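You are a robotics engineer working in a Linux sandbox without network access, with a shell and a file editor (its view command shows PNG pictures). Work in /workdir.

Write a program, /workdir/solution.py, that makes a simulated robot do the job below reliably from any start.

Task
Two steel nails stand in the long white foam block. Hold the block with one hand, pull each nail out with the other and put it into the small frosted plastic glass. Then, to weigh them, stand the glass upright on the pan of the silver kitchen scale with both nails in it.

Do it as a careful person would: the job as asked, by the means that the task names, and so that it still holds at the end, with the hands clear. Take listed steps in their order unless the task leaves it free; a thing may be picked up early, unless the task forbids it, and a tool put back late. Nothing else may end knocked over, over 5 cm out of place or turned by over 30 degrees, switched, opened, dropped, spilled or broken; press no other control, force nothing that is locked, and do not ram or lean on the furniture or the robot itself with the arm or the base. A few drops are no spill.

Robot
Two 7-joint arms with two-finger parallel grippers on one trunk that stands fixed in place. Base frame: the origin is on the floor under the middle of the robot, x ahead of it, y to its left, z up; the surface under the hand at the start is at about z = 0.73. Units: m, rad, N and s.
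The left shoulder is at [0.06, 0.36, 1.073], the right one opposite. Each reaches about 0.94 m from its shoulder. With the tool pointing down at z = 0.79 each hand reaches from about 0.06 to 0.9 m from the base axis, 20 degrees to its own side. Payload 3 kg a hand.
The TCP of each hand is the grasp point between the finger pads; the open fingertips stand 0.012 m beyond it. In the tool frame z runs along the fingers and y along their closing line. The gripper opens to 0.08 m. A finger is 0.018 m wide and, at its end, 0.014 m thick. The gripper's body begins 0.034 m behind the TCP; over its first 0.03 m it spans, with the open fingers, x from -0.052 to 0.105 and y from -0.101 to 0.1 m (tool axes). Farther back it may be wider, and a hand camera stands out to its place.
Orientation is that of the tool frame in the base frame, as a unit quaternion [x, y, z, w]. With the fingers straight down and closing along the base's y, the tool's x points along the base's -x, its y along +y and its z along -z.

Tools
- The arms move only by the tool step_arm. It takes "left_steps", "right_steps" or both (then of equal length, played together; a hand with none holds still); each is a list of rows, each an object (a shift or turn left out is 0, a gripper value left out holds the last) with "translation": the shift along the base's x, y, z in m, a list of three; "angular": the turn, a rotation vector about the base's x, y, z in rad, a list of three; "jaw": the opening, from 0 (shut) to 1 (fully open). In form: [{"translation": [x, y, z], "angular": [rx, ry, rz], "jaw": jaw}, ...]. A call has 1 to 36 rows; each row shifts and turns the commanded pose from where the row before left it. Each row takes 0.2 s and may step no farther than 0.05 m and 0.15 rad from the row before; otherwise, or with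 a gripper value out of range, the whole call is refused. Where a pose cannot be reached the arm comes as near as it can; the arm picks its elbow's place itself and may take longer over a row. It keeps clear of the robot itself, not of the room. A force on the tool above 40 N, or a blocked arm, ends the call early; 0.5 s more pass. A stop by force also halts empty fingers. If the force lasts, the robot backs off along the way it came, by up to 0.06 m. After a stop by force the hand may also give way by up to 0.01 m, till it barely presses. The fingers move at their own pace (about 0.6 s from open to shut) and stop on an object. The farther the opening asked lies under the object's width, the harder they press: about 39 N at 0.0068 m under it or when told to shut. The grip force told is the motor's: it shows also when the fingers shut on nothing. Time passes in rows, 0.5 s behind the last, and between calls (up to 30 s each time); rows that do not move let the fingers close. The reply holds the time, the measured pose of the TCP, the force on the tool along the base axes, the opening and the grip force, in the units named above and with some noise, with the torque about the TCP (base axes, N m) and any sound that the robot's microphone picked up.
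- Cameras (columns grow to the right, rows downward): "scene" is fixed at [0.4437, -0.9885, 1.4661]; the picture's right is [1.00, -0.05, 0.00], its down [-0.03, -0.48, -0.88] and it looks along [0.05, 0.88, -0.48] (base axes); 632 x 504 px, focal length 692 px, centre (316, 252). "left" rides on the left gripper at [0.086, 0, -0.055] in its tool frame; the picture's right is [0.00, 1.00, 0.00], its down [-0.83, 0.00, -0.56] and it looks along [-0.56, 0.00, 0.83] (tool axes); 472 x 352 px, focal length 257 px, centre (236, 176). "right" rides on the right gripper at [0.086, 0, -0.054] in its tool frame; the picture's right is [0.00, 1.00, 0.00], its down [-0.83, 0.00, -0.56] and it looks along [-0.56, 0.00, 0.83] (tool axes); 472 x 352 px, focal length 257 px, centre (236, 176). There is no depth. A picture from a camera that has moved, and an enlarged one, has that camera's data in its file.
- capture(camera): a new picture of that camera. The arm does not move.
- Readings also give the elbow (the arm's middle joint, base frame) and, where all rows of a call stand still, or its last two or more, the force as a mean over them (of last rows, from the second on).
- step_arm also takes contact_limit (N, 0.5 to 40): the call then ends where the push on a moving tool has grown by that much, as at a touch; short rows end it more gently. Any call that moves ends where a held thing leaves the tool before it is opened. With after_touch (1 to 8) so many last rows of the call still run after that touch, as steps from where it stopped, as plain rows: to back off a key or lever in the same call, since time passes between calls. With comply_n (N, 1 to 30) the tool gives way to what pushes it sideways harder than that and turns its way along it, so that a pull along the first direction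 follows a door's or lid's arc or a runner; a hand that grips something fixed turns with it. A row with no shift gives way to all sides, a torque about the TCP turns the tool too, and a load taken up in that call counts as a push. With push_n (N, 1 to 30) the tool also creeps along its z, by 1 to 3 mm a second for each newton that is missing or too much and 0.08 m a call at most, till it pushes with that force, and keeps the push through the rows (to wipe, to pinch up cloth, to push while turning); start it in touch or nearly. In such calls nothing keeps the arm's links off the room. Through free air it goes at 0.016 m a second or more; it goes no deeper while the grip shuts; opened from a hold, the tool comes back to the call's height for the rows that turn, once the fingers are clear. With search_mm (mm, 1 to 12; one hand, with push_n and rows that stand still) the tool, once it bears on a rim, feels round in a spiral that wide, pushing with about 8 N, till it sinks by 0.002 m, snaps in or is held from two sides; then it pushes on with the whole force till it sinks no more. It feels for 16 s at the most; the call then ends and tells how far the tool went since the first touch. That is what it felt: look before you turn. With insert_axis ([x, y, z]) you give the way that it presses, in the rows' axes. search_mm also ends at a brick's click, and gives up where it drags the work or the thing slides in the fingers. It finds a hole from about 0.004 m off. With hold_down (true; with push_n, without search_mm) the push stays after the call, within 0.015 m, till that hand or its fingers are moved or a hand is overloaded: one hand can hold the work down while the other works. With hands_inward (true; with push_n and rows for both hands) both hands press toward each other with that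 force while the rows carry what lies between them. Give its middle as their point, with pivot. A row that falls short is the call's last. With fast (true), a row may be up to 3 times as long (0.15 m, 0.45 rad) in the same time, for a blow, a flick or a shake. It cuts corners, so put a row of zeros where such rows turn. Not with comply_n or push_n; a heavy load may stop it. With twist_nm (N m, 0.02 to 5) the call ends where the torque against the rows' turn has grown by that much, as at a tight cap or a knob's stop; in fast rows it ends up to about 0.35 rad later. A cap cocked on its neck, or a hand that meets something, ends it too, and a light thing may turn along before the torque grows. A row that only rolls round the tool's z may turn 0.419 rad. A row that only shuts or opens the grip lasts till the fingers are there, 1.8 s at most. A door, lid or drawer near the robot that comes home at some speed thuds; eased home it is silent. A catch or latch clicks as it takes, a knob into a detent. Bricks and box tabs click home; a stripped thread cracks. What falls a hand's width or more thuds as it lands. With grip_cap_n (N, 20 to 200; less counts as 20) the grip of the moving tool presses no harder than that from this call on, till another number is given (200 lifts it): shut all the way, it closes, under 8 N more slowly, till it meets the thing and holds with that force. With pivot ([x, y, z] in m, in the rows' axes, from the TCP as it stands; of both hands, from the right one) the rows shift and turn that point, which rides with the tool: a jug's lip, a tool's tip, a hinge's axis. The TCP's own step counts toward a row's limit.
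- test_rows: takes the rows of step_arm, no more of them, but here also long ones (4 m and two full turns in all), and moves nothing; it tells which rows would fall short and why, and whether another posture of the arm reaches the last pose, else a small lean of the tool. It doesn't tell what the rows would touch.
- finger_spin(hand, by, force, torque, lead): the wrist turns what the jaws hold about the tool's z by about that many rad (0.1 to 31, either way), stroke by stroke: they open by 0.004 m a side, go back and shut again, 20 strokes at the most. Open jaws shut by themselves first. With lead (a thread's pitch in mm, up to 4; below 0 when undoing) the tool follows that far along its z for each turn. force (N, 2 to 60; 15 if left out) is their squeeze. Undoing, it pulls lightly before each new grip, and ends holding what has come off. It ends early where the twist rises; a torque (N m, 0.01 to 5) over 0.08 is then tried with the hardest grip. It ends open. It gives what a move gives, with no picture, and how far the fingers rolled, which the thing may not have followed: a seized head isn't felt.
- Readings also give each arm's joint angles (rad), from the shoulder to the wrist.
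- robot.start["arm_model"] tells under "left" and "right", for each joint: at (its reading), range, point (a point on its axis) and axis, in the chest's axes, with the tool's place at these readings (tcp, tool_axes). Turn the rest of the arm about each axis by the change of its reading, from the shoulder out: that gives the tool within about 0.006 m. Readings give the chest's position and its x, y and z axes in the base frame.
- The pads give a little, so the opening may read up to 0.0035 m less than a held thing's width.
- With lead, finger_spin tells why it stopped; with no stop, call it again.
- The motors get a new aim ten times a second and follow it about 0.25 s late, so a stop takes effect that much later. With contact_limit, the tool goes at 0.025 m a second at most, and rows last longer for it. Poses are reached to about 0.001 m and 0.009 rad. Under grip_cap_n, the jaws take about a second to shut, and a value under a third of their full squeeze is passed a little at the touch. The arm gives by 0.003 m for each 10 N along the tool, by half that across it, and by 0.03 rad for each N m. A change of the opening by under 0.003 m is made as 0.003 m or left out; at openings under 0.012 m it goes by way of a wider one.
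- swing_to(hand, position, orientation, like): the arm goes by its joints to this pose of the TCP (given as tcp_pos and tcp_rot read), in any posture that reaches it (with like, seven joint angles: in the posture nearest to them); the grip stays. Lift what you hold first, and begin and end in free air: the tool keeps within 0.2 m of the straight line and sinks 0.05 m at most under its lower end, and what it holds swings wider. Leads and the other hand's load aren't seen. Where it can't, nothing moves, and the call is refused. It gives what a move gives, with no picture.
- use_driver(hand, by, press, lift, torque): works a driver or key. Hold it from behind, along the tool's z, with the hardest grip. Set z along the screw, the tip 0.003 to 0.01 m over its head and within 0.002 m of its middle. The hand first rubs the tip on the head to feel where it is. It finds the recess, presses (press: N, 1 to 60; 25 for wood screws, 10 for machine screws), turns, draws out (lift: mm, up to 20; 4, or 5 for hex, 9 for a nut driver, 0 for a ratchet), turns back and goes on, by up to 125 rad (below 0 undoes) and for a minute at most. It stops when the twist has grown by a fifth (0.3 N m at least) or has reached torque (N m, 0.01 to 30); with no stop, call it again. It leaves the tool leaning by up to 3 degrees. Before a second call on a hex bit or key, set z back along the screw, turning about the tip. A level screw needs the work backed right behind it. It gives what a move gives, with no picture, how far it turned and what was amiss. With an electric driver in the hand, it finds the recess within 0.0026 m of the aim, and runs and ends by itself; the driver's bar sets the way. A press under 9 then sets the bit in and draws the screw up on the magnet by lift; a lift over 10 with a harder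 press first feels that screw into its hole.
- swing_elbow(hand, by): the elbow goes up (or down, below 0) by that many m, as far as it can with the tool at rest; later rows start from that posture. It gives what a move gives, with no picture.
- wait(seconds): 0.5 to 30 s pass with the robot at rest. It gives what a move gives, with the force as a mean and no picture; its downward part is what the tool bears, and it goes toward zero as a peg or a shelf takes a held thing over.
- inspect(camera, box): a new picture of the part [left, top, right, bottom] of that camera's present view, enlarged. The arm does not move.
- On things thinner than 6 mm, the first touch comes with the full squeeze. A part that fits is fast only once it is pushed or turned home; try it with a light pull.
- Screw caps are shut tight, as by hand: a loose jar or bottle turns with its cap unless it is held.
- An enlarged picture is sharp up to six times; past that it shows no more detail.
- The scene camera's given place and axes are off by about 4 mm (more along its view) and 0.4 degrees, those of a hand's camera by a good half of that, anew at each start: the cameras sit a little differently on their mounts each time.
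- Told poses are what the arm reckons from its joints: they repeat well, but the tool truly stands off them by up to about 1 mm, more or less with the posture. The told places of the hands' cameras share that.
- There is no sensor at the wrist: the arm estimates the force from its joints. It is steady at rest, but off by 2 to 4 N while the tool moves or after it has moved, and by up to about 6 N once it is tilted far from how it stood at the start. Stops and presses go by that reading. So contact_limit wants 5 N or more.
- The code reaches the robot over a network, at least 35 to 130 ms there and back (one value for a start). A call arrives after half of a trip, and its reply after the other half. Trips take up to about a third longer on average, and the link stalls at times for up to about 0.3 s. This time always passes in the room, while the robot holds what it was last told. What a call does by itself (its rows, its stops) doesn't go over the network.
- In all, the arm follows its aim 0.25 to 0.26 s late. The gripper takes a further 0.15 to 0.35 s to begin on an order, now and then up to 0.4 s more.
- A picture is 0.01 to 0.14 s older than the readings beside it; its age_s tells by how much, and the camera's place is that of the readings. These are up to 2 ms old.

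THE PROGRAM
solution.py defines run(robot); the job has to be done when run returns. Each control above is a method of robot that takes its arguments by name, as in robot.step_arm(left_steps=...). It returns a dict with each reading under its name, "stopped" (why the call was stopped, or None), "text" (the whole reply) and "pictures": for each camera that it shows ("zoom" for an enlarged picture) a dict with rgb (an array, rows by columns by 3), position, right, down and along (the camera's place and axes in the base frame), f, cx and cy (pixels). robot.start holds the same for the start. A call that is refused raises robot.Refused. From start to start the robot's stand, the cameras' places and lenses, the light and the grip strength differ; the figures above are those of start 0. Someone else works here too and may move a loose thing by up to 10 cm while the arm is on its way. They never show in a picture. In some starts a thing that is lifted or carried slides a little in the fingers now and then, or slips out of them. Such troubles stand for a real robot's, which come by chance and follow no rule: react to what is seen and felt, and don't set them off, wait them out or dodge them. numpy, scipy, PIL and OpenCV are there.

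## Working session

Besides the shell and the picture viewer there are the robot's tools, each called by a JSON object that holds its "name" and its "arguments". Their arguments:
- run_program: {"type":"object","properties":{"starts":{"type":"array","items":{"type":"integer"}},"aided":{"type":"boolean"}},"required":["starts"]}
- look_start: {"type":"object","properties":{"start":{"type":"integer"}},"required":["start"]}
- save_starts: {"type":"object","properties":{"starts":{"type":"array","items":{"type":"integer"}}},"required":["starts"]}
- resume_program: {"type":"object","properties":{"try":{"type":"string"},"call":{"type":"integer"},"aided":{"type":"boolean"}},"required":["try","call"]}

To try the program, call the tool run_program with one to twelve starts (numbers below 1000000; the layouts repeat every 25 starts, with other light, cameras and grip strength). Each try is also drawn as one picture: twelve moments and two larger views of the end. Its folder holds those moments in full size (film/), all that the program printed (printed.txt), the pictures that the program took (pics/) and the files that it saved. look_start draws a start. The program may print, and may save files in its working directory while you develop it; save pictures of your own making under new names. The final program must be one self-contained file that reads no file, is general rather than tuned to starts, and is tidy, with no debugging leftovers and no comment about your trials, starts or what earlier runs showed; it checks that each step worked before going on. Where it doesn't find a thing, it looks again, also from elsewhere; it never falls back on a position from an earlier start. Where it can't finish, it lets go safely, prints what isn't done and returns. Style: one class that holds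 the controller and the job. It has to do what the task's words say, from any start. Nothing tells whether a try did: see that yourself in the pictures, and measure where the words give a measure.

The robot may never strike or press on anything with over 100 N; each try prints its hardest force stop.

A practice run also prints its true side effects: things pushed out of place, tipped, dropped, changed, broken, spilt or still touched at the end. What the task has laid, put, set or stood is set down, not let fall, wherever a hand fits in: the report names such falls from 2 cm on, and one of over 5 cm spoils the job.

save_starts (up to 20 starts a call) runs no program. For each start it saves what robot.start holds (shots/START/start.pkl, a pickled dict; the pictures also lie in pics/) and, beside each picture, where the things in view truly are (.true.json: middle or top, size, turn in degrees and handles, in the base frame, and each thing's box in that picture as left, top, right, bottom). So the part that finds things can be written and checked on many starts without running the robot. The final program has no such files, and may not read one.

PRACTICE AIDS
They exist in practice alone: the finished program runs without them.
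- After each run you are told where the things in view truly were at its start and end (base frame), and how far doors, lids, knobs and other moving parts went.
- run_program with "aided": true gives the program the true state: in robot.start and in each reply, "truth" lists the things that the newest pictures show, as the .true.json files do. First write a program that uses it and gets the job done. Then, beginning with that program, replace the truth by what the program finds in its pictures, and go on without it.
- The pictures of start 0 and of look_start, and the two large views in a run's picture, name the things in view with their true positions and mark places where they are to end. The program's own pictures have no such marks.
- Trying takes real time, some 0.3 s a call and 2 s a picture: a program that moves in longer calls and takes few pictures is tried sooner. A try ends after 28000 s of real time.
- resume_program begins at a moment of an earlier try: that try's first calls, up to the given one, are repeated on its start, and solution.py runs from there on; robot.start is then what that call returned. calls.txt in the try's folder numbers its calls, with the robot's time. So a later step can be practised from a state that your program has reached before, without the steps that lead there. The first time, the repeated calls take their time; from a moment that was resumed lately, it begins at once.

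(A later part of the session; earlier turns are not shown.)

{"name": "run_program", "arguments": {"starts": [0,1,2,3,4,5], "aided": true}}

```text
start 0: the program ran to its end; ended at 263 s after 276 calls; force stops 0; side effects: none; picture: runs/031_start0/film.png
truly, at the start (base frame, m): polystyrene foam block middle [0.75, 0.1, 0.776], turned -180.0 degrees; frosted plastic glass middle [0.75, -0.05, 0.763], turned 90.0 degrees; kitchen scale pan top [0.412, 0.02, 0.748], turned 90.0 degrees; plastic bowl middle [0.62, -0.18, 0.761], turned 90.0 degrees; wooden cube middle [0.52, -0.312, 0.75], turned 98.0 degrees; wooden cube middle [0.705, -0.325, 0.75], turned 60.0 degrees; steel nail middle [0.701, 0.103, 0.835], turned -180.0 degrees; funnel middle [0.35, -0.2, 0.792], turned 110.0 degrees; plastic bowl middle [0.506, 0.374, 0.761], turned 90.0 degrees; wooden cube middle [0.645, -0.395, 0.75], turned 102.0 degrees; kitchen scale tare button middle [0.516, 0.075, 0.749], slid to -0.0 (shut 0.0, open 0.002); kitchen scale middle [0.43, 0.02, 0.739], turned 90.0 degrees; teaspoon middle [0.39, 0.19, 0.737], turned 170.0 degrees; steel nail middle [0.795, 0.102, 0.835], turned -180.0 degrees; wooden cube middle [0.615, -0.455, 0.75], turned 117.0 degrees; sorting tray middle [0.37, -0.41, 0.745], turned 93.0 degrees
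truly, at the end (base frame, m): polystyrene foam block middle [0.752, 0.212, 0.776], turned -180.0 degrees; frosted plastic glass middle [0.413, 0.021, 0.781], turned 90.0 degrees; kitchen scale pan top [0.412, 0.02, 0.748], turned 90.0 degrees; steel nail middle [0.399, 0.017, 0.787], turned 156.0 degrees; funnel middle [0.35, -0.2, 0.792], turned 110.0 degrees; kitchen scale middle [0.43, 0.02, 0.739], turned 90.0 degrees; kitchen scale tare button middle [0.516, 0.075, 0.749], slid to -0.0 (shut 0.0, open 0.002); wooden cube middle [0.52, -0.312, 0.75], turned 98.0 degrees; teaspoon middle [0.39, 0.19, 0.737], turned 170.0 degrees; sorting tray middle [0.37, -0.41, 0.745], turned 93.0 degrees; plastic bowl middle [0.62, -0.18, 0.761], turned 90.0 degrees; wooden cube middle [0.645, -0.395, 0.75], turned 102.0 degrees; plastic bowl middle [0.506, 0.374, 0.761], turned 90.0 degrees; wooden cube middle [0.705, -0.325, 0.75], turned 60.0 degrees
truly, parts that move: kitchen scale tare button slides from 0 (shut) to 2 (open) mm: -0 at the start, -0 to -0 on the way, -0 at the end
Not done: 1 of 2 nails were seen in the glass.

start 1: the program ran to its end; ended at 188 s after 183 calls; force stops 0; side effects: none; picture: runs/031_start1/film.png
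truly, at the start (base frame, m): polystyrene foam block middle [0.75, 0.05, 0.776], turned -180.0 degrees; frosted plastic glass middle [0.75, -0.1, 0.763], turned 90.0 degrees; kitchen scale pan top [0.412, -0.03, 0.748], turned 90.0 degrees; plastic bowl middle [0.62, -0.23, 0.761], turned 90.0 degrees; wooden cube middle [0.52, -0.362, 0.75], turned 98.0 degrees; wooden cube middle [0.705, -0.375, 0.75], turned 60.0 degrees; steel nail middle [0.701, 0.053, 0.835], turned -180.0 degrees; wooden cube middle [0.645, -0.445, 0.75], turned 102.0 degrees; plastic bowl middle [0.506, 0.324, 0.761], turned 90.0 degrees; wooden cube middle [0.615, -0.505, 0.75], turned 117.0 degrees; kitchen scale tare button middle [0.516, 0.025, 0.749], slid to -0.0 (shut 0.0, open 0.002); funnel middle [0.35, -0.25, 0.792], turned 110.0 degrees; steel nail middle [0.795, 0.052, 0.835], turned -180.0 degrees; teaspoon middle [0.39, 0.14, 0.737], turned 170.0 degrees; wooden cube middle [0.51, -0.552, 0.75], turned 68.0 degrees; wooden cube middle [0.715, -0.56, 0.75], turned 131.0 degrees
truly, at the end (base frame, m): polystyrene foam block middle [0.753, 0.064, 0.776], turned 176.0 degrees; frosted plastic glass middle [0.809, -0.221, 0.763], turned 90.0 degrees; kitchen scale pan top [0.412, -0.03, 0.748], turned 90.0 degrees; steel nail middle [0.795, -0.227, 0.769], turned 167.0 degrees; steel nail middle [0.825, -0.221, 0.769], turned -43.0 degrees; plastic bowl middle [0.62, -0.23, 0.761], turned 90.0 degrees; wooden cube middle [0.705, -0.375, 0.75], turned 60.0 degrees; wooden cube middle [0.645, -0.445, 0.75], turned 102.0 degrees; wooden cube middle [0.52, -0.362, 0.75], turned 98.0 degrees; plastic bowl middle [0.506, 0.324, 0.761], turned 90.0 degrees; teaspoon middle [0.39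, 0.14, 0.737], turned 170.0 degrees; wooden cube middle [0.615, -0.505, 0.75], turned 117.0 degrees; crumpled tissue middle [0.357, 0.445, 0.747], its own corners [[0.381, 0.5, 0.752], [0.391, 0.506, 0.759], [0.292, 0.475, 0.739], [0.296, 0.476, 0.734]], 28% lying open; wooden cube middle [0.715, -0.56, 0.75], turned 131.0 degrees; deep plastic plate middle [0.338, 0.435, 0.746], turned 90.0 degrees; kitchen scale tare button middle [0.516, 0.025, 0.749], slid to -0.0 (shut 0.0, open 0.002)
truly, parts that move: kitchen scale tare button slides from 0 (shut) to 2 (open) mm: -0 at the start, -0 to -0 on the way, -0 at the end
Stopped: the right hand could not get out of the way.
Not done: the glass does not stand on the scale.

start 2: the program ran to its end; ended at 231 s after 184 calls; force stops 0; side effects: none; picture: runs/031_start2/film.png
truly, at the start (base frame, m): polystyrene foam block middle [0.75, 0.15, 0.776], turned -180.0 degrees; frosted plastic glass middle [0.75, 0.0, 0.763], turned 90.0 degrees; kitchen scale pan top [0.412, 0.07, 0.748], turned 90.0 degrees; plastic bowl middle [0.62, -0.13, 0.761], turned 90.0 degrees; plastic bowl middle [0.506, 0.424, 0.761], turned 90.0 degrees; wooden cube middle [0.705, -0.275, 0.75], turned 60.0 degrees; wooden cube middle [0.52, -0.262, 0.75], turned 98.0 degrees; wooden cube middle [0.645, -0.345, 0.75], turned 102.0 degrees; steel nail middle [0.701, 0.153, 0.835], turned -180.0 degrees; steel nail middle [0.795, 0.152, 0.835], turned -180.0 degrees; wooden cube middle [0.615, -0.405, 0.75], turned 117.0 degrees; crumpled tissue middle [0.357, 0.545, 0.747], its own corners [[0.381, 0.6, 0.752], [0.391, 0.606, 0.759], [0.292, 0.575, 0.739], [0.296, 0.576, 0.734]], 28% lying open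; teaspoon middle [0.39, 0.24, 0.737], turned 170.0 degrees; kitchen scale tare button middle [0.516, 0.125, 0.749], slid to -0.0 (shut 0.0, open 0.002); deep plastic plate middle [0.338, 0.535, 0.746], turned 90.0 degrees; funnel middle [0.35, -0.15, 0.792], turned 110.0 degrees
truly, at the end (base frame, m): polystyrene foam block middle [0.751, 0.153, 0.776], turned -180.0 degrees; frosted plastic glass middle [0.407, 0.066, 0.781], turned 87.0 degrees; kitchen scale pan top [0.412, 0.07, 0.748], turned 90.0 degrees; steel nail middle [0.393, 0.064, 0.787], turned 158.0 degrees; steel nail middle [0.417, 0.074, 0.787], turned 76.0 degrees; kitchen scale middle [0.43, 0.07, 0.739], turned 90.0 degrees; plastic bowl middle [0.506, 0.424, 0.761], turned 90.0 degrees; teaspoon middle [0.39, 0.24, 0.737], turned 170.0 degrees; kitchen scale tare button middle [0.516, 0.125, 0.749], slid to -0.0 (shut 0.0, open 0.002); funnel middle [0.35, -0.15, 0.792], turned 110.0 degrees; crumpled tissue middle [0.357, 0.545, 0.747], its own corners [[0.381, 0.6, 0.752], [0.391, 0.606, 0.759], [0.292, 0.575, 0.739], [0.296, 0.576, 0.734]], 28% lying open; deep plastic plate middle [0.338, 0.535, 0.746], turned 90.0 degrees; plastic bowl middle [0.616, -0.13, 0.761], turned 90.0 degrees; wooden cube middle [0.52, -0.262, 0.75], turned 98.0 degrees
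truly, parts that move: kitchen scale tare button slides from 0 (shut) to 2 (open) mm: -0 at the start, -0 to -0 on the way, -0 at the end
Done: the glass stands on the scale with both nails in it.

start 3: the program ran to its end; ended at 350 s after 276 calls; force stops 1, the hardest at 40 N; side effects: none; picture: runs/031_start3/film.png
truly, at the start (base frame, m): polystyrene foam block middle [0.75, 0.1, 0.776], turned -180.0 degrees; frosted plastic glass middle [0.75, -0.05, 0.763], turned 90.0 degrees; kitchen scale pan top [0.412, 0.02, 0.748], turned 90.0 degrees; plastic bowl middle [0.62, -0.18, 0.761], turned 90.0 degrees; wooden cube middle [0.52, -0.312, 0.75], turned 98.0 degrees; wooden cube middle [0.705, -0.325, 0.75], turned 60.0 degrees; wooden cube middle [0.645, -0.395, 0.75], turned 102.0 degrees; wooden cube middle [0.615, -0.455, 0.75], turned 117.0 degrees; plastic bowl middle [0.506, 0.374, 0.761], turned 90.0 degrees; teaspoon middle [0.39, 0.19, 0.737], turned 170.0 degrees; wooden cube middle [0.51, -0.502, 0.75], turned 68.0 degrees; funnel middle [0.35, -0.2, 0.792], turned 110.0 degrees; wooden cube middle [0.715, -0.51, 0.75], turned 131.0 degrees; kitchen scale tare button middle [0.516, 0.075, 0.749], slid to -0.0 (shut 0.0, open 0.002); sorting tray middle [0.37, -0.41, 0.745], turned 93.0 degrees; crumpled tissue middle [0.357, 0.495, 0.747], its own corners [[0.382, 0.55, 0.752], [0.391, 0.556, 0.759], [0.292, 0.525, 0.739], [0.296, 0.526, 0.734]], 28% lying open
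truly, at the end (base frame, m): polystyrene foam block middle [0.75, 0.102, 0.776], turned 180.0 degrees; frosted plastic glass middle [0.413, 0.018, 0.781], turned 91.0 degrees; kitchen scale pan top [0.412, 0.02, 0.748], turned 90.0 degrees; steel nail middle [0.4, 0.013, 0.786], turned 150.0 degrees; steel nail middle [0.417, 0.021, 0.784], turned 121.0 degrees; kitchen scale middle [0.43, 0.02, 0.739], turned 90.0 degrees; plastic bowl middle [0.506, 0.374, 0.761], turned 90.0 degrees; kitchen scale tare button middle [0.516, 0.075, 0.749], slid to -0.0 (shut 0.0, open 0.002); teaspoon middle [0.39, 0.19, 0.737], turned 170.0 degrees; funnel middle [0.35, -0.2, 0.792], turned 110.0 degrees; crumpled tissue middle [0.357, 0.495, 0.747], its own corners [[0.382, 0.55, 0.752], [0.391, 0.556, 0.759], [0.292, 0.525, 0.739], [0.296, 0.526, 0.734]], 28% lying open; deep plastic plate middle [0.338, 0.485, 0.746], turned 90.0 degrees; plastic bowl middle [0.62, -0.18, 0.761], turned 90.0 degrees; wooden cube middle [0.52, -0.312, 0.75], turned 98.0 degrees
truly, parts that move: kitchen scale tare button slides from 0 (shut) to 2 (open) mm: -0 at the start, -0 to -0 on the way, -0 at the end
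Done: the glass stands on the scale with both nails in it.

start 4: the program ran to its end; ended at 227 s after 187 calls; force stops 0; side effects: none; picture: runs/031_start4/film.png
truly, at the start (base frame, m): polystyrene foam block middle [0.75, 0.05, 0.776], turned -180.0 degrees; frosted plastic glass middle [0.75, -0.1, 0.763], turned 90.0 degrees; kitchen scale pan top [0.412, -0.03, 0.748], turned 90.0 degrees; steel nail middle [0.701, 0.053, 0.835], turned -180.0 degrees; plastic bowl middle [0.506, 0.324, 0.761], turned 90.0 degrees; steel nail middle [0.795, 0.052, 0.835], turned -180.0 degrees; kitchen scale tare button middle [0.516, 0.025, 0.749], slid to -0.0 (shut 0.0, open 0.002); plastic bowl middle [0.62, -0.23, 0.761], turned 90.0 degrees; teaspoon middle [0.39, 0.14, 0.737], turned 170.0 degrees; wooden cube middle [0.52, -0.362, 0.75], turned 98.0 degrees; funnel middle [0.35, -0.25, 0.792], turned 110.0 degrees; kitchen scale middle [0.43, -0.03, 0.739], turned 90.0 degrees; wooden cube middle [0.705, -0.375, 0.75], turned 60.0 degrees; wooden cube middle [0.645, -0.445, 0.75], turned 102.0 degrees; crumpled tissue middle [0.357, 0.445, 0.747], its own corners [[0.382, 0.5, 0.752], [0.391, 0.506, 0.759], [0.292, 0.475, 0.739], [0.296, 0.476, 0.734]], 28% lying open; plastic spoon middle [0.933, 0.346, 0.785], turned 31.0 degrees
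truly, at the end (base frame, m): polystyrene foam block middle [0.751, 0.051, 0.776], turned 180.0 degrees; frosted plastic glass middle [0.41, -0.031, 0.781], turned 91.0 degrees; kitchen scale pan top [0.412, -0.03, 0.748], turned 90.0 degrees; steel nail middle [0.398, -0.041, 0.787], turned -176.0 degrees; steel nail middle [0.419, -0.034, 0.786], turned -120.0 degrees; kitchen scale middle [0.43, -0.03, 0.739], turned 90.0 degrees; plastic bowl middle [0.506, 0.324, 0.761], turned 90.0 degrees; teaspoon middle [0.39, 0.14, 0.737], turned 170.0 degrees; kitchen scale tare button middle [0.516, 0.025, 0.749], slid to -0.0 (shut 0.0, open 0.002); funnel middle [0.35, -0.25, 0.792], turned 110.0 degrees; crumpled tissue middle [0.357, 0.445, 0.747], its own corners [[0.382, 0.5, 0.752], [0.391, 0.506, 0.759], [0.292, 0.475, 0.739], [0.296, 0.476, 0.734]], 28% lying open; deep plastic plate middle [0.338, 0.435, 0.746], turned 90.0 degrees; plastic bowl middle [0.62, -0.23, 0.761], turned 90.0 degrees; wooden cube middle [0.52, -0.362, 0.75], turned 98.0 degrees
truly, parts that move: kitchen scale tare button slides from 0 (shut) to 2 (open) mm: -0 at the start, -0 to -0 on the way, -0 at the end
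Done: the glass stands on the scale with both nails in it.

start 5: the program ran to its end; ended at 343 s after 265 calls; force stops 0; side effects: none; picture: runs/031_start5/film.png
truly, at the start (base frame, m): polystyrene foam block middle [0.75, 0.15, 0.776], turned -180.0 degrees; frosted plastic glass middle [0.75, 0.0, 0.763], turned 90.0 degrees; kitchen scale pan top [0.412, 0.07, 0.748], turned 90.0 degrees; plastic bowl middle [0.62, -0.13, 0.761], turned 90.0 degrees; plastic bowl middle [0.506, 0.424, 0.761], turned 90.0 degrees; steel nail middle [0.701, 0.153, 0.835], turned -180.0 degrees; wooden cube middle [0.705, -0.275, 0.75], turned 60.0 degrees; wooden cube middle [0.52, -0.262, 0.75], turned 98.0 degrees; wooden cube middle [0.645, -0.345, 0.75], turned 102.0 degrees; steel nail middle [0.795, 0.152, 0.835], turned -180.0 degrees; kitchen scale tare button middle [0.516, 0.125, 0.749], slid to -0.0 (shut 0.0, open 0.002); wooden cube middle [0.615, -0.405, 0.75], turned 117.0 degrees; teaspoon middle [0.39, 0.24, 0.737], turned 170.0 degrees; funnel middle [0.35, -0.15, 0.792], turned 110.0 degrees; crumpled tissue middle [0.357, 0.545, 0.747], its own corners [[0.381, 0.6, 0.752], [0.391, 0.606, 0.759], [0.292, 0.575, 0.739], [0.296, 0.576, 0.734]], 28% lying open; kitchen scale middle [0.43, 0.07, 0.739], turned 90.0 degrees
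truly, at the end (base frame, m): polystyrene foam block middle [0.751, 0.152, 0.776], turned -179.0 degrees; frosted plastic glass middle [0.41, 0.071, 0.781], turned 90.0 degrees; kitchen scale pan top [0.412, 0.07, 0.748], turned 90.0 degrees; steel nail middle [0.401, 0.06, 0.787], turned 172.0 degrees; steel nail middle [0.413, 0.076, 0.783], turned 104.0 degrees; kitchen scale middle [0.43, 0.07, 0.739], turned 90.0 degrees; plastic bowl middle [0.506, 0.424, 0.761], turned 90.0 degrees; teaspoon middle [0.39, 0.24, 0.737], turned 170.0 degrees; kitchen scale tare button middle [0.516, 0.125, 0.749], slid to -0.0 (shut 0.0, open 0.002); funnel middle [0.35, -0.15, 0.792], turned 110.0 degrees; crumpled tissue middle [0.357, 0.545, 0.747], its own corners [[0.381, 0.6, 0.752], [0.391, 0.606, 0.759], [0.292, 0.575, 0.739], [0.296, 0.576, 0.734]], 28% lying open; deep plastic plate middle [0.338, 0.535, 0.746], turned 90.0 degrees; plastic bowl middle [0.62, -0.13, 0.761], turned 90.0 degrees; wooden cube middle [0.52, -0.262, 0.75], turned 98.0 degrees
truly, parts that move: kitchen scale tare button slides from 0 (shut) to 2 (open) mm: -0 at the start, -0 to -0 on the way, -0 at the end
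Done: the glass stands on the scale with both nails in it.
```

```bash
cd /workdir && for s in 0 1 2 3 4 5; do echo "== $s"; grep -n "INJECT\|find_lying_nail\|FALSE move\|STOP: force\|STOP: .*40\|thud\|count_nails \|roomiest None" runs/031_start$s/log.txt | cut -c1-140 | head -40; done
```

```text
== 0
46:         count_nails 1
56:48.8 r do_job>fetch_nail>pull_nail [ 0.752 -0.046  0.9  ] 204/-18 w 0.0429/0.0125 g 2.5/0.0 F [-0.5, -0.1, 0.7]  ['heard: thud']
57:INJECT nail 0.1
75:         count_nails 1
82:         count_nails 1
89:         count_nails 1
114:         find_lying_nail None
119:         find_lying_nail [0.5487, -0.0246, 75.0]
120:         roomiest None
122:         roomiest None
181:         find_lying_nail [0.7799, 0.0586, 33.0]
215:         roomiest None
224:         find_lying_nail [0.7807, 0.0556, 33.0]
227:   FALSE move left [   0.799    0.071    0.739 -146.897   -0.427] 0.003
232:180.3 l come_down_on_glass>travel>move [0.779 0.022 0.949] -173/-25 w 0.0/0.0799 g 26.5/0.0 F [-0.2, 1.4, 1.9] stopped in row 6 (left ha
233:   FALSE move left [   0.751   -0.046    0.95  -210.411  -60.   ]
243:         count_nails 1
251:         count_nails 1
259:         count_nails 1
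284:         find_lying_nail None
289:         find_lying_nail [0.7725, 0.0266, 6.0]
294:         roomiest None
307:         roomiest None
309:   FALSE move left [   0.751   -0.05     0.78  -185.388   -4.7  ] 0.003
319:         count_nails 1
349:   FALSE move left [   0.415    0.021    0.797 -185.854   -5.282] 0.003
359:         count_nails 1
367:         count_nails 1
375:         count_nails 1
== 1
32:INJECT nail 0.1
50:         count_nails 0
57:         count_nails 0
64:         count_nails 0
90:         count_nails 1
115:         find_lying_nail [0.7126, -0.0125, -66.0]
117:         roomiest None
134:   FALSE move right [  0.811  -0.219   0.78  175.643  -0.004] 0.003
144:         count_nails 1
170:         find_lying_nail [0.7132, -0.0119, -66.0]
176:         find_lying_nail [0.7095, -0.0136, -66.0]
179:   FALSE move right [ 0.722 -0.035  0.739 94.101 14.637] 0.003
217:         count_nails 2
240:         roomiest None
242:   FALSE move right [  0.5    -0.34    1.03  152.603   0.   ]
244:   FALSE move right [  0.74   -0.239   1.03  186.866 -30.655] 0.04
== 2
30:33.8 r do_job>fetch_nail>pull_nail [ 0.745 -0.001  0.901] 208/-17 w 0.0432/0.0126 g 3.0/0.0 F [0.2, -0.2, -1.0]  ['heard: thud']
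31:INJECT nail 0.7
49:         count_nails 0
56:         count_nails 0
63:         count_nails 0
89:         count_nails 1
114:         find_lying_nail [0.6947, -0.0033, 63.0]
116:         roomiest None
133:   FALSE move right [  0.811  -0.12    0.78  182.52   -0.339] 0.003
143:         count_nails 1
169:         find_lying_nail [0.6957, -0.0038, 60.0]
174:         find_lying_nail [0.6945, -0.0019, 60.0]
177:   FALSE move right [  0.706   0.014   0.739 240.123 -10.02 ] 0.003
212:         count_nails 2
243:   FALSE move right [  0.409   0.066   0.799 172.776  -0.35 ] 0.003
253:         count_nails 2
== 3
30:35.9 r do_job>fetch_nail>pull_nail [ 0.745 -0.054  0.899] 204/-7 w 0.0432/0.0125 g 2.7/0.0 F [-0.6, 0.4, 0.0]  ['heard: thud']
31:INJECT nail 0.7
49:         count_nails 0
56:         count_nails 0
63:         count_nails 0
89:         count_nails 1
114:         find_lying_nail [0.6922, -0.048, 57.0]
116:         roomiest None
133:   FALSE move right [  0.78   -0.17    0.78  179.426   0.46 ] 0.003
143:         count_nails 1
169:         find_lying_nail [0.6917, -0.0468, 57.0]
174:         find_lying_nail [0.692, -0.0482, 57.0]
177:   FALSE move right [  0.702  -0.029   0.739 216.978 -10.156] 0.003
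207:         find_lying_nail [0.689, -0.0433, 54.0]
213:         find_lying_nail [0.6892, -0.0447, 54.0]
216:   FALSE move right [  0.675  -0.059   0.739 108.77   -9.91 ] 0.003
218:   FALSE move right [  0.676  -0.059   0.739 108.784  -9.937] 0.003
247:         find_lying_nail [0.6889, -0.0444, 54.0]
252:         find_lying_nail [0.6869, -0.0454, 54.0]
255:   FALSE move right [  0.7    -0.028   0.739 213.969  -9.868] 0.003
286:         find_lying_nail [0.6863, -0.0423, 48.0]
291:         find_lying_nail [0.6849, -0.0437, 45.0]
294:   FALSE move right [  0.7    -0.027   0.739 228.224  -9.974] 0.003
329:         count_nails 2
360:   FALSE move right [  0.412   0.019   0.798 170.016   0.238] 0.003
370:         count_nails 2
== 4
30:34.9 r do_job>fetch_nail>pull_nail [ 0.746 -0.102  0.9  ] 201/-7 w 0.0428/0.0125 g 3.0/0.1 F [1.0, 0.5, 0.6]  ['heard: thud']
31:INJECT nail 0.3
49:         count_nails 0
56:         count_nails 0
63:         count_nails 0
89:         count_nails 1
114:         find_lying_nail [0.6872, -0.076, 69.0]
116:         roomiest None
133:   FALSE move right [  0.809  -0.16    0.78  175.643   0.132] 0.003
143:         count_nails 1
169:         find_lying_nail [0.688, -0.0754, 69.0]
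175:         find_lying_nail [0.6876, -0.0763, 69.0]
178:   FALSE move right [  0.68   -0.096   0.739 109.218  -0.066] 0.003
215:         count_nails 2
246:   FALSE move right [  0.41   -0.032   0.798 169.445  -0.011] 0.003
256:         count_nails 2
== 5
30:32.7 r do_job>fetch_nail>pull_nail [ 0.746 -0.006  0.9  ] 208/-17 w 0.0428/0.0124 g 3.1/0.0 F [-0.2, -0.8, 0.8]  ['heard: thud']
31:INJECT nail 0.7
49:         count_nails 0
56:         count_nails 0
63:         count_nails 0
117:         count_nails 1
142:         find_lying_nail [0.6937, 0.0019, 60.0]
144:         roomiest None
161:   FALSE move right [  0.78   -0.12    0.78  182.864  -0.226] 0.003
171:         count_nails 1
194:         find_lying_nail [0.6939, 0.0022, 60.0]
199:         find_lying_nail [0.6929, 0.0004, 60.0]
202:   FALSE move right [  0.704   0.02    0.739 220.049  -9.95 ] 0.003
229:         find_lying_nail [0.6925, 0.0024, 57.0]
234:         find_lying_nail [0.6914, 0.0007, 57.0]
237:   FALSE move right [  0.703   0.02    0.739 217.074  -9.864] 0.003
264:         find_lying_nail [0.6871, 0.0085, 42.0]
269:         find_lying_nail [0.6864, 0.0079, 42.0]
272:   FALSE move right [  0.703   0.022   0.739 221.873 -10.234] 0.003
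287:   FALSE move right [  0.786  -0.118   0.843 198.664 -60.   ]
322:         count_nails 2
353:   FALSE move right [  0.411   0.07    0.798 173.926  -0.241] 0.003
363:         count_nails 2
```

```bash
cd /workdir && sed -n 110,123p runs/031_start0/log.txt | cut -c1-200; echo ...; sed -n 176,236p runs/031_start0/log.txt | grep -v "pic \|find_glass\|find_block" | cut -c1-260; echo; echo == 1;  sed -n 205,250p runs/031_start1/log.txt | grep -v "pic " | cut -c1-230
```

```text
88.1 r first_sight>travel>move [0.712 0.01  1.066] 183/-34 w 0.0799/0.0799 g 0.1/0.1 F [-2.0, 0.1, -0.9]  
      pic 28 right pick_up_nail>first_sight>look
         find_block [0.7508, 0.104, 0.1326]
         find_glass [0.75, -0.0465, 0.73]
         find_lying_nail None
90.5 r first_sight>travel>move [ 0.709 -0.048  1.066] 180/-34 w 0.0799/0.0799 g 0.0/0.0 F [-0.4, -0.2, -0.9]  
      pic 29 right pick_up_nail>first_sight>look
         find_block [0.7515, 0.1048, -0.1968]
         find_glass [0.7505, -0.0465, 0.73]
         find_lying_nail [0.5487, -0.0246, 75.0]
         roomiest None
94.2 r park>travel>move [ 0.499 -0.34   1.031] 153/0 w 0.0799/0.0799 g 0.0/0.0 F [-0.6, 0.0, 0.9]  
         roomiest None
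97.3 l park>travel>move [0.5   0.34  1.029] -0/-0 w 0.0799/0.0799 g 0.0/0.0 F [0.0, 0.1, 0.9]  
...
         find_scale [0.4285, 0.0217, 0.0057]
151.7 r first_sight>travel>move [0.714 0.117 1.067] 190/-34 w 0.0799/0.0799 g 0.1/0.0 F [-1.9, 0.1, -1.0]  
         find_lying_nail [0.7799, 0.0586, 33.0]
   FALSE reaches right [  0.801   0.072   0.745 213.     15.   ]
   FALSE reaches right [ 0.761  0.047  0.745 33.     0.   ]
   FALSE reaches right [  0.798   0.071   0.745 213.      0.   ]
   FALSE reaches right [  0.763   0.048   0.745  33.    -10.   ]
   FALSE reaches right [  0.797   0.07    0.745 213.    -10.   ]
   FALSE reaches right [ 0.761  0.047  0.745 53.     0.   ]
   FALSE reaches right [  0.763   0.048   0.745  53.    -10.   ]
   FALSE reaches right [  0.797   0.069   0.745 233.    -10.   ]
   FALSE reaches right [ 0.759  0.046  0.745 13.    15.   ]
   FALSE reaches right [  0.801   0.071   0.745 193.     15.   ]
   FALSE reaches right [ 0.761  0.047  0.745 13.     0.   ]
   FALSE reaches right [  0.798   0.071   0.745 193.      0.   ]
   FALSE reaches right [  0.763   0.047   0.745  13.    -10.   ]
   FALSE reaches right [  0.796   0.07    0.745 193.    -10.   ]
   FALSE reaches right [ 0.761  0.047  0.745 73.     0.   ]
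   FALSE reaches right [  0.762   0.048   0.745  73.    -10.   ]
   FALSE reaches right [  0.798   0.069   0.745 253.    -10.   ]
   FALSE reaches right [ 0.759  0.047  0.745 -7.    15.   ]
   FALSE reaches right [  0.801   0.07    0.745 173.     15.   ]
   FALSE reaches right [ 0.761  0.047  0.745 -7.     0.   ]
   FALSE reaches right [  0.798   0.071   0.745 173.      0.   ]
   FALSE reaches right [  0.763   0.046   0.745  -7.    -10.   ]
   FALSE reaches right [  0.796   0.071   0.745 173.    -10.   ]
   FALSE reaches right [ 0.761  0.044  0.745 88.    15.   ]
   FALSE reaches right [ 0.761  0.047  0.745 88.     0.   ]
   FALSE reaches right [  0.761   0.049   0.745  88.    -10.   ]
   FALSE reaches right [  0.798   0.069   0.745 -92.    -10.   ]
   FALSE reaches right [  0.759   0.048   0.745 -22.     15.   ]
   FALSE reaches right [  0.801   0.07    0.745 158.     15.   ]
   FALSE reaches right [  0.761   0.047   0.745 -22.      0.   ]
   FALSE reaches right [  0.798   0.071   0.745 158.      0.   ]
   FALSE reaches right [  0.763   0.046   0.745 -22.    -10.   ]
   FALSE reaches right [  0.797   0.071   0.745 158.    -10.   ]
         roomiest None
158.2 r park>travel>move [ 0.5   -0.341  1.03 ] 152/0 w 0.0799/0.0799 g 0.1/0.2 F [0.4, -0.7, 1.2]  
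   FALSE reaches left [   0.801    0.072    0.745 -147.      15.   ]
         roomiest [0.761, 0.047, 0.745, 33.0, 0.0]
   FALSE reaches left [   0.801    0.072    0.745 -147.      15.   ]
         roomiest [0.798, 0.071, 0.745, -147.0, 0.0]
161.6 l lift_lying_nail>travel>move [0.798 0.07  0.951] -147/0 w 0.0284/0.0799 g 0.1/0.0 F [0.7, -0.7, 2.3]  
162.6 l lift_lying_nail>travel>move [0.799 0.071 0.9  ] -147/-0 w 0.0284/0.0799 g 0.1/0.1 F [1.4, -1.2, 2.4]  
         find_lying_nail [0.7807, 0.0556, 33.0]
168.7 l set_down>move_to_height>move [0.799 0.071 0.771] -147/-0 w 0.0284/0.0799 g 0.1/0.0 F [1.0, 0.3, 4.6]  
171.8 l set_down>move_to_height>move [0.799 0.072 0.742] -147/-1 w 0.0284/0.0799 g 0.0/0.0 F [-1.0, -0.3, 2.0] stopped in row 11 (left hand): the force on the tool changed by as much as  
   FALSE move left [   0.799    0.071    0.739 -146.897   -0.427] 0.003
173.6 l lift_lying_nail>close_puller>jaw [0.798 0.071 0.742] -147/-0 w 0.001/0.0799 g 38.9/0.0 F [-0.2, -0.2, 3.9]  
177.3 l lift_lying_nail>move_to_height>move [0.799 0.071 0.901] -147/-1 w 0.0013/0.0799 g 38.9/0.0 F [0.1, 1.5, 1.3]  
         roomiest [0.751, -0.046, 0.819, -210.411, -60.0]
178.5 l come_down_on_glass>travel>move [0.799 0.071 0.95 ] -147/-0 w 0.0013/0.0799 g 38.7/0.0 F [0.6, 0.0, 1.4]  
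180.3 l come_down_on_glass>travel>move [0.779 0.022 0.949] -173/-25 w 0.0/0.0799 g 26.5/0.0 F [-0.2, 1.4, 1.9] stopped in row 6 (left hand): the held thing left the tool; the commanded p ['heard: thud']
   FALSE move left [   0.751   -0.046    0.95  -210.411  -60.   ]
181.9 l put_nail_in_glass>open_puller>jaw [0.779 0.022 0.95 ] -173/-25 w 0.0119/0.0799 g 0.0/0.1 F [-0.8, 0.5, 1.8]  
182.7 l open_puller>move_to_height>move [0.779 0.022 0.95 ] -173/-25 w 0.0119/0.0799 g 0.1/0.1 F [-0.9, 0.6, 1.8]  
184.6 l count_nails_in_glass>travel>move [ 0.716 -0.024  0.902] -210/-34 w 0.0799/0.0799 g 0.1/0.0 F [1.2, 0.0, 3.5]  

== 1
         find_glass [0.8114, -0.2188, 0.73]
170.6 r come_down_on_glass>travel>move [ 0.806 -0.218  0.902] 190/-60 w 0.08/0.0034 g 0.1/40.1 F [-1.5, 0.4, -1.2]  
172.6 r come_down_on_glass>travel>move [ 0.807 -0.221  0.816] 191/-60 w 0.08/0.0034 g 0.0/39.9 F [-1.0, 0.7, 0.6]  
174.3 r put_nail_in_glass>open_puller>jaw [ 0.807 -0.221  0.816] 191/-60 w 0.08/0.0124 g 0.0/0.2 F [-1.3, 1.0, 1.5]  
176.0 r open_puller>move_to_height>move [ 0.807 -0.221  0.9  ] 190/-60 w 0.08/0.0124 g 0.0/0.0 F [-1.0, 0.0, -1.7]  
178.2 r count_nails_in_glass>travel>move [ 0.772 -0.226  0.902] 191/-34 w 0.08/0.08 g 0.1/0.0 F [0.1, -0.1, -1.8]  
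         find_block None
         find_glass [0.8094, -0.2203, 0.73]
         find_glass [0.8099, -0.2208, 0.73]
         count_nails 2
181.8 l park>travel>move [0.5   0.34  1.029] 0/0 w 0.08/0.08 g 0.1/0.0 F [-0.5, -0.8, 1.3]  
184.8 l first_sight>travel>move [0.405 0.235 1.043] -85/15 w 0.08/0.08 g 0.1/0.0 F [0.4, 0.3, 1.4]  
         find_scale [0.4288, -0.0295, -0.1395]
   FALSE reaches right [  0.71   -0.184   1.066 168.718 -34.   ]
   FALSE reaches right [  0.63   -0.185   1.066 170.437 -34.   ]
   FALSE reaches right [  0.711  -0.259   1.066 162.299 -34.   ]
   FALSE reaches right [  0.76   -0.136   1.066 171.447 -34.   ]
   FALSE reaches right [  0.809  -0.22    0.783 165.56    0.   ]
   FALSE reaches right [  0.809  -0.22    0.783 190.56    0.   ]
   FALSE reaches right [  0.809  -0.22    0.783 140.56    0.   ]
   FALSE reaches right [  0.809  -0.22    0.783 210.56    0.   ]
   FALSE reaches right [  0.809  -0.22    0.783 115.56    0.   ]
   FALSE reaches right [ 0.809 -0.22   0.783 90.56   0.   ]
   FALSE reaches right [ 0.809 -0.22   0.783 65.56   0.   ]
   FALSE reaches right [  0.809  -0.22    0.792 165.56    0.   ]
   FALSE reaches right [  0.809  -0.22    0.792 190.56    0.   ]
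   FALSE reaches right [  0.809  -0.22    0.792 140.56    0.   ]
   FALSE reaches right [  0.809  -0.22    0.792 210.56    0.   ]
   FALSE reaches right [  0.809  -0.22    0.792 115.56    0.   ]
   FALSE reaches right [ 0.809 -0.22   0.792 90.56   0.   ]
   FALSE reaches right [ 0.809 -0.22   0.792 65.56   0.   ]
         roomiest None
187.3 r park>travel>move [ 0.74  -0.239  0.916] 187/-31 w 0.08/0.08 g 0.1/0.0 F [-1.3, 0.9, -1.3]  
   FALSE move right [  0.5    -0.34    1.03  152.603   0.   ]
188.0 r let_go>move_to_height>move [ 0.739 -0.239  0.925] 187/-31 w 0.08/0.08 g 0.0/0.1 F [-0.6, -0.2, -1.7]  
   FALSE move right [  0.74   -0.239   1.03  186.866 -30.655] 0.04
```

```bash
cd /workdir && sed -n 168,300p runs/031_start3/log.txt | grep -v "pic \|find_glass\|find_block\|find_scale" | cut -c1-240
```

```text
         find_lying_nail [0.6917, -0.0468, 57.0]
         roomiest [0.702, -0.03, 0.745, 217.0, -10.0]
         roomiest [0.702, -0.03, 0.745, 217.0, -10.0]
144.0 r lift_lying_nail>travel>move [ 0.703 -0.029  0.9  ] 217/-10 w 0.08/0.0278 g 0.0/0.2 F [0.7, 0.6, 0.5]  
         find_lying_nail [0.692, -0.0482, 57.0]
150.0 r set_down>move_to_height>move [ 0.702 -0.029  0.771] 217/-10 w 0.08/0.0278 g 0.0/0.0 F [0.7, 0.0, -0.2]  
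153.0 r set_down>move_to_height>move [ 0.702 -0.029  0.744] 217/-10 w 0.08/0.0278 g 0.1/0.1 F [1.0, 0.3, -0.4] stopped in row 11 (right hand): the force on the tool changed by as much as 
   FALSE move right [  0.702  -0.029   0.739 216.978 -10.156] 0.003
154.8 r lift_lying_nail>close_puller>jaw [ 0.702 -0.029  0.746] 217/-10 w 0.08/0.0 g 0.0/16.9 F [-0.6, 0.2, 5.8]  
158.6 r lift_lying_nail>move_to_height>move [ 0.702 -0.03   0.897] 217/-10 w 0.08/0.0 g 0.0/17.3 F [1.1, 0.5, -0.7]  
160.6 r lift_lying_nail>open_puller>jaw [ 0.702 -0.03   0.897] 217/-10 w 0.08/0.028 g 0.0/0.1 F [0.9, 0.5, -0.7]  
161.3 r open_puller>move_to_height>move [ 0.702 -0.03   0.9  ] 217/-10 w 0.08/0.028 g 0.0/0.1 F [0.8, 1.2, -0.2]  
164.3 l park>travel>move [0.501 0.341 1.03 ] 0/-0 w 0.08/0.028 g 0.0/0.1 F [-0.1, -1.1, 0.6]  
165.6 r first_sight>travel>move [ 0.703 -0.029  0.949] 217/-10 w 0.08/0.028 g 0.0/0.2 F [1.0, -0.3, 0.6]  
170.1 r first_sight>travel>move [ 0.731 -0.012  0.986] 80/10 w 0.08/0.08 g 0.0/0.0 F [0.9, 0.7, 0.1]  
         find_standing_nails []
171.7 r first_sight>travel>move [ 0.679 -0.021  1.013] 60/10 w 0.08/0.08 g 0.1/0.0 F [1.1, 0.2, -0.6]  
         find_standing_nails []
174.2 r first_sight>travel>move [ 0.778 -0.052  1.03 ] 100/10 w 0.08/0.08 g 0.0/0.0 F [1.1, 1.5, 0.6]  
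         find_standing_nails []
176.3 r first_sight>travel>move [ 0.683 -0.085  1.072] 70/10 w 0.08/0.08 g 0.1/0.1 F [1.2, 1.0, -0.5]  
         find_standing_nails []
179.6 l first_sight>travel>move [0.407 0.283 1.042] -85/15 w 0.08/0.08 g 0.1/0.0 F [-1.3, -1.0, -0.4]  
183.9 r first_sight>travel>move [0.709 0.011 1.067] 183/-34 w 0.08/0.08 g 0.0/0.0 F [1.0, 2.1, 0.2]  
         find_lying_nail [0.689, -0.0433, 54.0]
         roomiest [0.675, -0.059, 0.745, 109.0, -10.0]
         roomiest [0.675, -0.059, 0.745, 109.0, -10.0]
188.1 r lift_lying_nail>travel>move [ 0.676 -0.06   0.951] 109/-10 w 0.08/0.0275 g 0.0/0.1 F [-0.2, 1.1, -0.3]  
189.1 r lift_lying_nail>travel>move [ 0.676 -0.059  0.9  ] 109/-10 w 0.08/0.0275 g 0.1/0.1 F [-0.2, -0.8, -0.2]  
         find_lying_nail [0.6892, -0.0447, 54.0]
195.1 r set_down>move_to_height>move [ 0.675 -0.059  0.77 ] 109/-10 w 0.08/0.0275 g 0.0/0.1 F [-0.9, -0.8, -1.0]  
197.9 r set_down>move_to_height>move [ 0.676 -0.059  0.747] 109/-10 w 0.08/0.0278 g 0.1/0.4 F [0.9, 1.5, 1.3] stopped in row 11 (right hand): the force on the tool changed by as much as 
   FALSE move right [  0.675  -0.059   0.739 108.77   -9.91 ] 0.003
199.0 r set_down>move_to_height>move [ 0.676 -0.059  0.747] 109/-10 w 0.08/0.0275 g 0.0/0.0 F [-0.7, 0.3, 1.9] stopped in row 2 (right hand): the force on the tool changed by as much as  
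   FALSE move right [  0.676  -0.059   0.739 108.784  -9.937] 0.003
200.8 r lift_lying_nail>close_puller>jaw [ 0.675 -0.059  0.747] 109/-10 w 0.08/0.0 g 0.2/15.8 F [0.4, 0.9, -0.2]  
204.5 r lift_lying_nail>move_to_height>move [ 0.675 -0.059  0.9  ] 109/-10 w 0.08/0.0 g 0.0/16.3 F [0.1, 0.5, -0.3]  
206.5 r lift_lying_nail>open_puller>jaw [ 0.675 -0.059  0.9  ] 109/-10 w 0.08/0.028 g 0.0/0.0 F [0.6, 1.1, 0.4]  
207.3 r open_puller>move_to_height>move [ 0.675 -0.059  0.9  ] 109/-10 w 0.08/0.028 g 0.0/0.1 F [0.6, 1.0, 0.1]  
210.3 l park>travel>move [0.5  0.34 1.03] 0/0 w 0.08/0.028 g 0.0/0.0 F [-0.2, -0.8, 0.2]  
211.9 r first_sight>travel>move [ 0.731 -0.011  0.985] 80/10 w 0.08/0.08 g 0.0/0.1 F [0.9, 1.0, -0.2]  
         find_standing_nails []
213.7 r first_sight>travel>move [ 0.68  -0.021  1.015] 60/10 w 0.08/0.08 g 0.1/0.0 F [-0.2, 0.7, -0.1]  
         find_standing_nails []
215.8 r first_sight>travel>move [ 0.778 -0.051  1.029] 100/10 w 0.08/0.08 g 0.0/0.1 F [0.3, 0.9, 0.9]  
         find_standing_nails []
217.8 r first_sight>travel>move [ 0.684 -0.084  1.07 ] 70/10 w 0.08/0.08 g 0.0/0.1 F [0.4, 0.2, 0.0]  
         find_standing_nails []
221.1 l first_sight>travel>move [0.406 0.283 1.044] -85/15 w 0.08/0.08 g 0.0/0.1 F [0.1, -1.7, 0.1]  
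225.4 r first_sight>travel>move [0.709 0.01  1.068] 183/-34 w 0.08/0.08 g 0.2/0.1 F [1.2, -0.2, 1.2]  
         find_lying_nail [0.6889, -0.0444, 54.0]
         roomiest [0.7, -0.028, 0.745, 214.0, -10.0]
         roomiest [0.7, -0.028, 0.745, 214.0, -10.0]
228.7 r lift_lying_nail>travel>move [ 0.7   -0.028  0.9  ] 214/-10 w 0.08/0.0278 g 0.1/0.0 F [1.2, 0.8, 0.3]  
         find_lying_nail [0.6869, -0.0454, 54.0]
234.8 r set_down>move_to_height>move [ 0.7   -0.028  0.771] 214/-10 w 0.08/0.0278 g 0.1/0.0 F [0.7, 1.0, 0.3]  
237.7 r set_down>move_to_height>move [ 0.7   -0.028  0.744] 214/-10 w 0.08/0.0278 g 0.0/0.1 F [-0.1, 0.2, 0.4] stopped in row 11 (right hand): the force on the tool changed by as much as 
   FALSE move right [  0.7    -0.028   0.739 213.969  -9.868] 0.003
238.8 r lift_lying_nail>close_puller>jaw [ 0.7   -0.027  0.746] 214/-10 w 0.08/0.0053 g 0.1/0.1 F [0.3, 0.9, 4.8] stopped in row 1 (right hand): the force on the tool passed its limit at 40 
240.6 r lift_lying_nail>close_puller>jaw [ 0.701 -0.027  0.746] 214/-10 w 0.08/0.0 g 0.0/15.4 F [0.4, 1.0, 5.8]  
244.3 r lift_lying_nail>move_to_height>move [ 0.701 -0.028  0.898] 214/-10 w 0.08/0.0 g 0.1/15.9 F [1.2, 0.0, 1.2]  
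246.3 r lift_lying_nail>open_puller>jaw [ 0.701 -0.028  0.898] 214/-10 w 0.08/0.028 g 0.0/0.1 F [1.1, 0.1, 0.9]  
247.1 r open_puller>move_to_height>move [ 0.701 -0.028  0.9  ] 214/-10 w 0.08/0.028 g 0.1/0.0 F [0.6, -0.3, 0.2]  
250.1 l park>travel>move [0.5   0.34  1.029] -0/-0 w 0.08/0.028 g 0.1/0.1 F [-0.4, -0.6, 2.1]  
251.3 r first_sight>travel>move [ 0.701 -0.028  0.95 ] 214/-10 w 0.08/0.028 g 0.1/0.0 F [1.1, 0.5, -0.6]  
255.7 r first_sight>travel>move [ 0.73  -0.01   0.987] 79/10 w 0.08/0.0795 g 0.1/0.1 F [0.7, 1.5, -0.6]  
         find_standing_nails []
257.4 r first_sight>travel>move [ 0.676 -0.021  1.014] 59/10 w 0.08/0.0795 g 0.1/0.0 F [-0.5, -0.2, 0.3]  
         find_standing_nails []
259.7 r first_sight>travel>move [ 0.776 -0.052  1.028] 100/10 w 0.08/0.0795 g 0.0/0.0 F [-0.2, 0.6, -0.5]  
         find_standing_nails []
261.8 r first_sight>travel>move [ 0.681 -0.084  1.072] 69/10 w 0.08/0.0795 g 0.0/0.1 F [0.5, 0.6, 1.0]  
         find_standing_nails []
265.1 l first_sight>travel>move [0.406 0.291 1.043] -85/15 w 0.08/0.0795 g 0.0/0.1 F [0.4, -0.6, 0.5]  
269.4 r first_sight>travel>move [0.709 0.01  1.066] 183/-34 w 0.08/0.0795 g 0.1/0.0 F [0.6, 1.4, 0.8]  
         find_lying_nail [0.6863, -0.0423, 48.0]
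         roomiest [0.7, -0.027, 0.745, 228.0, -10.0]
         roomiest [0.7, -0.027, 0.745, 228.0, -10.0]
272.7 r lift_lying_nail>travel>move [ 0.7   -0.028  0.9  ] 228/-10 w 0.08/0.0283 g 0.1/0.1 F [0.4, 0.8, 0.6]  
         find_lying_nail [0.6849, -0.0437, 45.0]
278.8 r set_down>move_to_height>move [ 0.7   -0.027  0.771] 228/-10 w 0.08/0.0283 g 0.1/0.0 F [-0.1, 0.8, 0.4]  
281.7 r set_down>move_to_height>move [ 0.7   -0.028  0.744] 228/-10 w 0.08/0.0283 g 0.1/0.0 F [1.0, 0.6, 0.9] stopped in row 11 (right hand): the force on the tool changed by as much as 
   FALSE move right [  0.7    -0.027   0.739 228.224  -9.974] 0.003
283.5 r lift_lying_nail>close_puller>jaw [ 0.7   -0.028  0.744] 228/-10 w 0.08/0.0015 g 0.0/21.6 F [0.8, 0.5, 1.0]  
287.3 r lift_lying_nail>move_to_height>move [ 0.7   -0.028  0.901] 228/-10 w 0.08/0.0015 g 0.1/21.0 F [0.8, 0.0, -0.4]  
         roomiest [0.784, -0.165, 0.819, 195.107, -60.0]
290.3 r come_down_on_glass>travel>move [ 0.785 -0.165  0.9  ] 195/-60 w 0.08/0.0015 g 0.2/20.9 F [0.5, 1.5, 0.8]  
```

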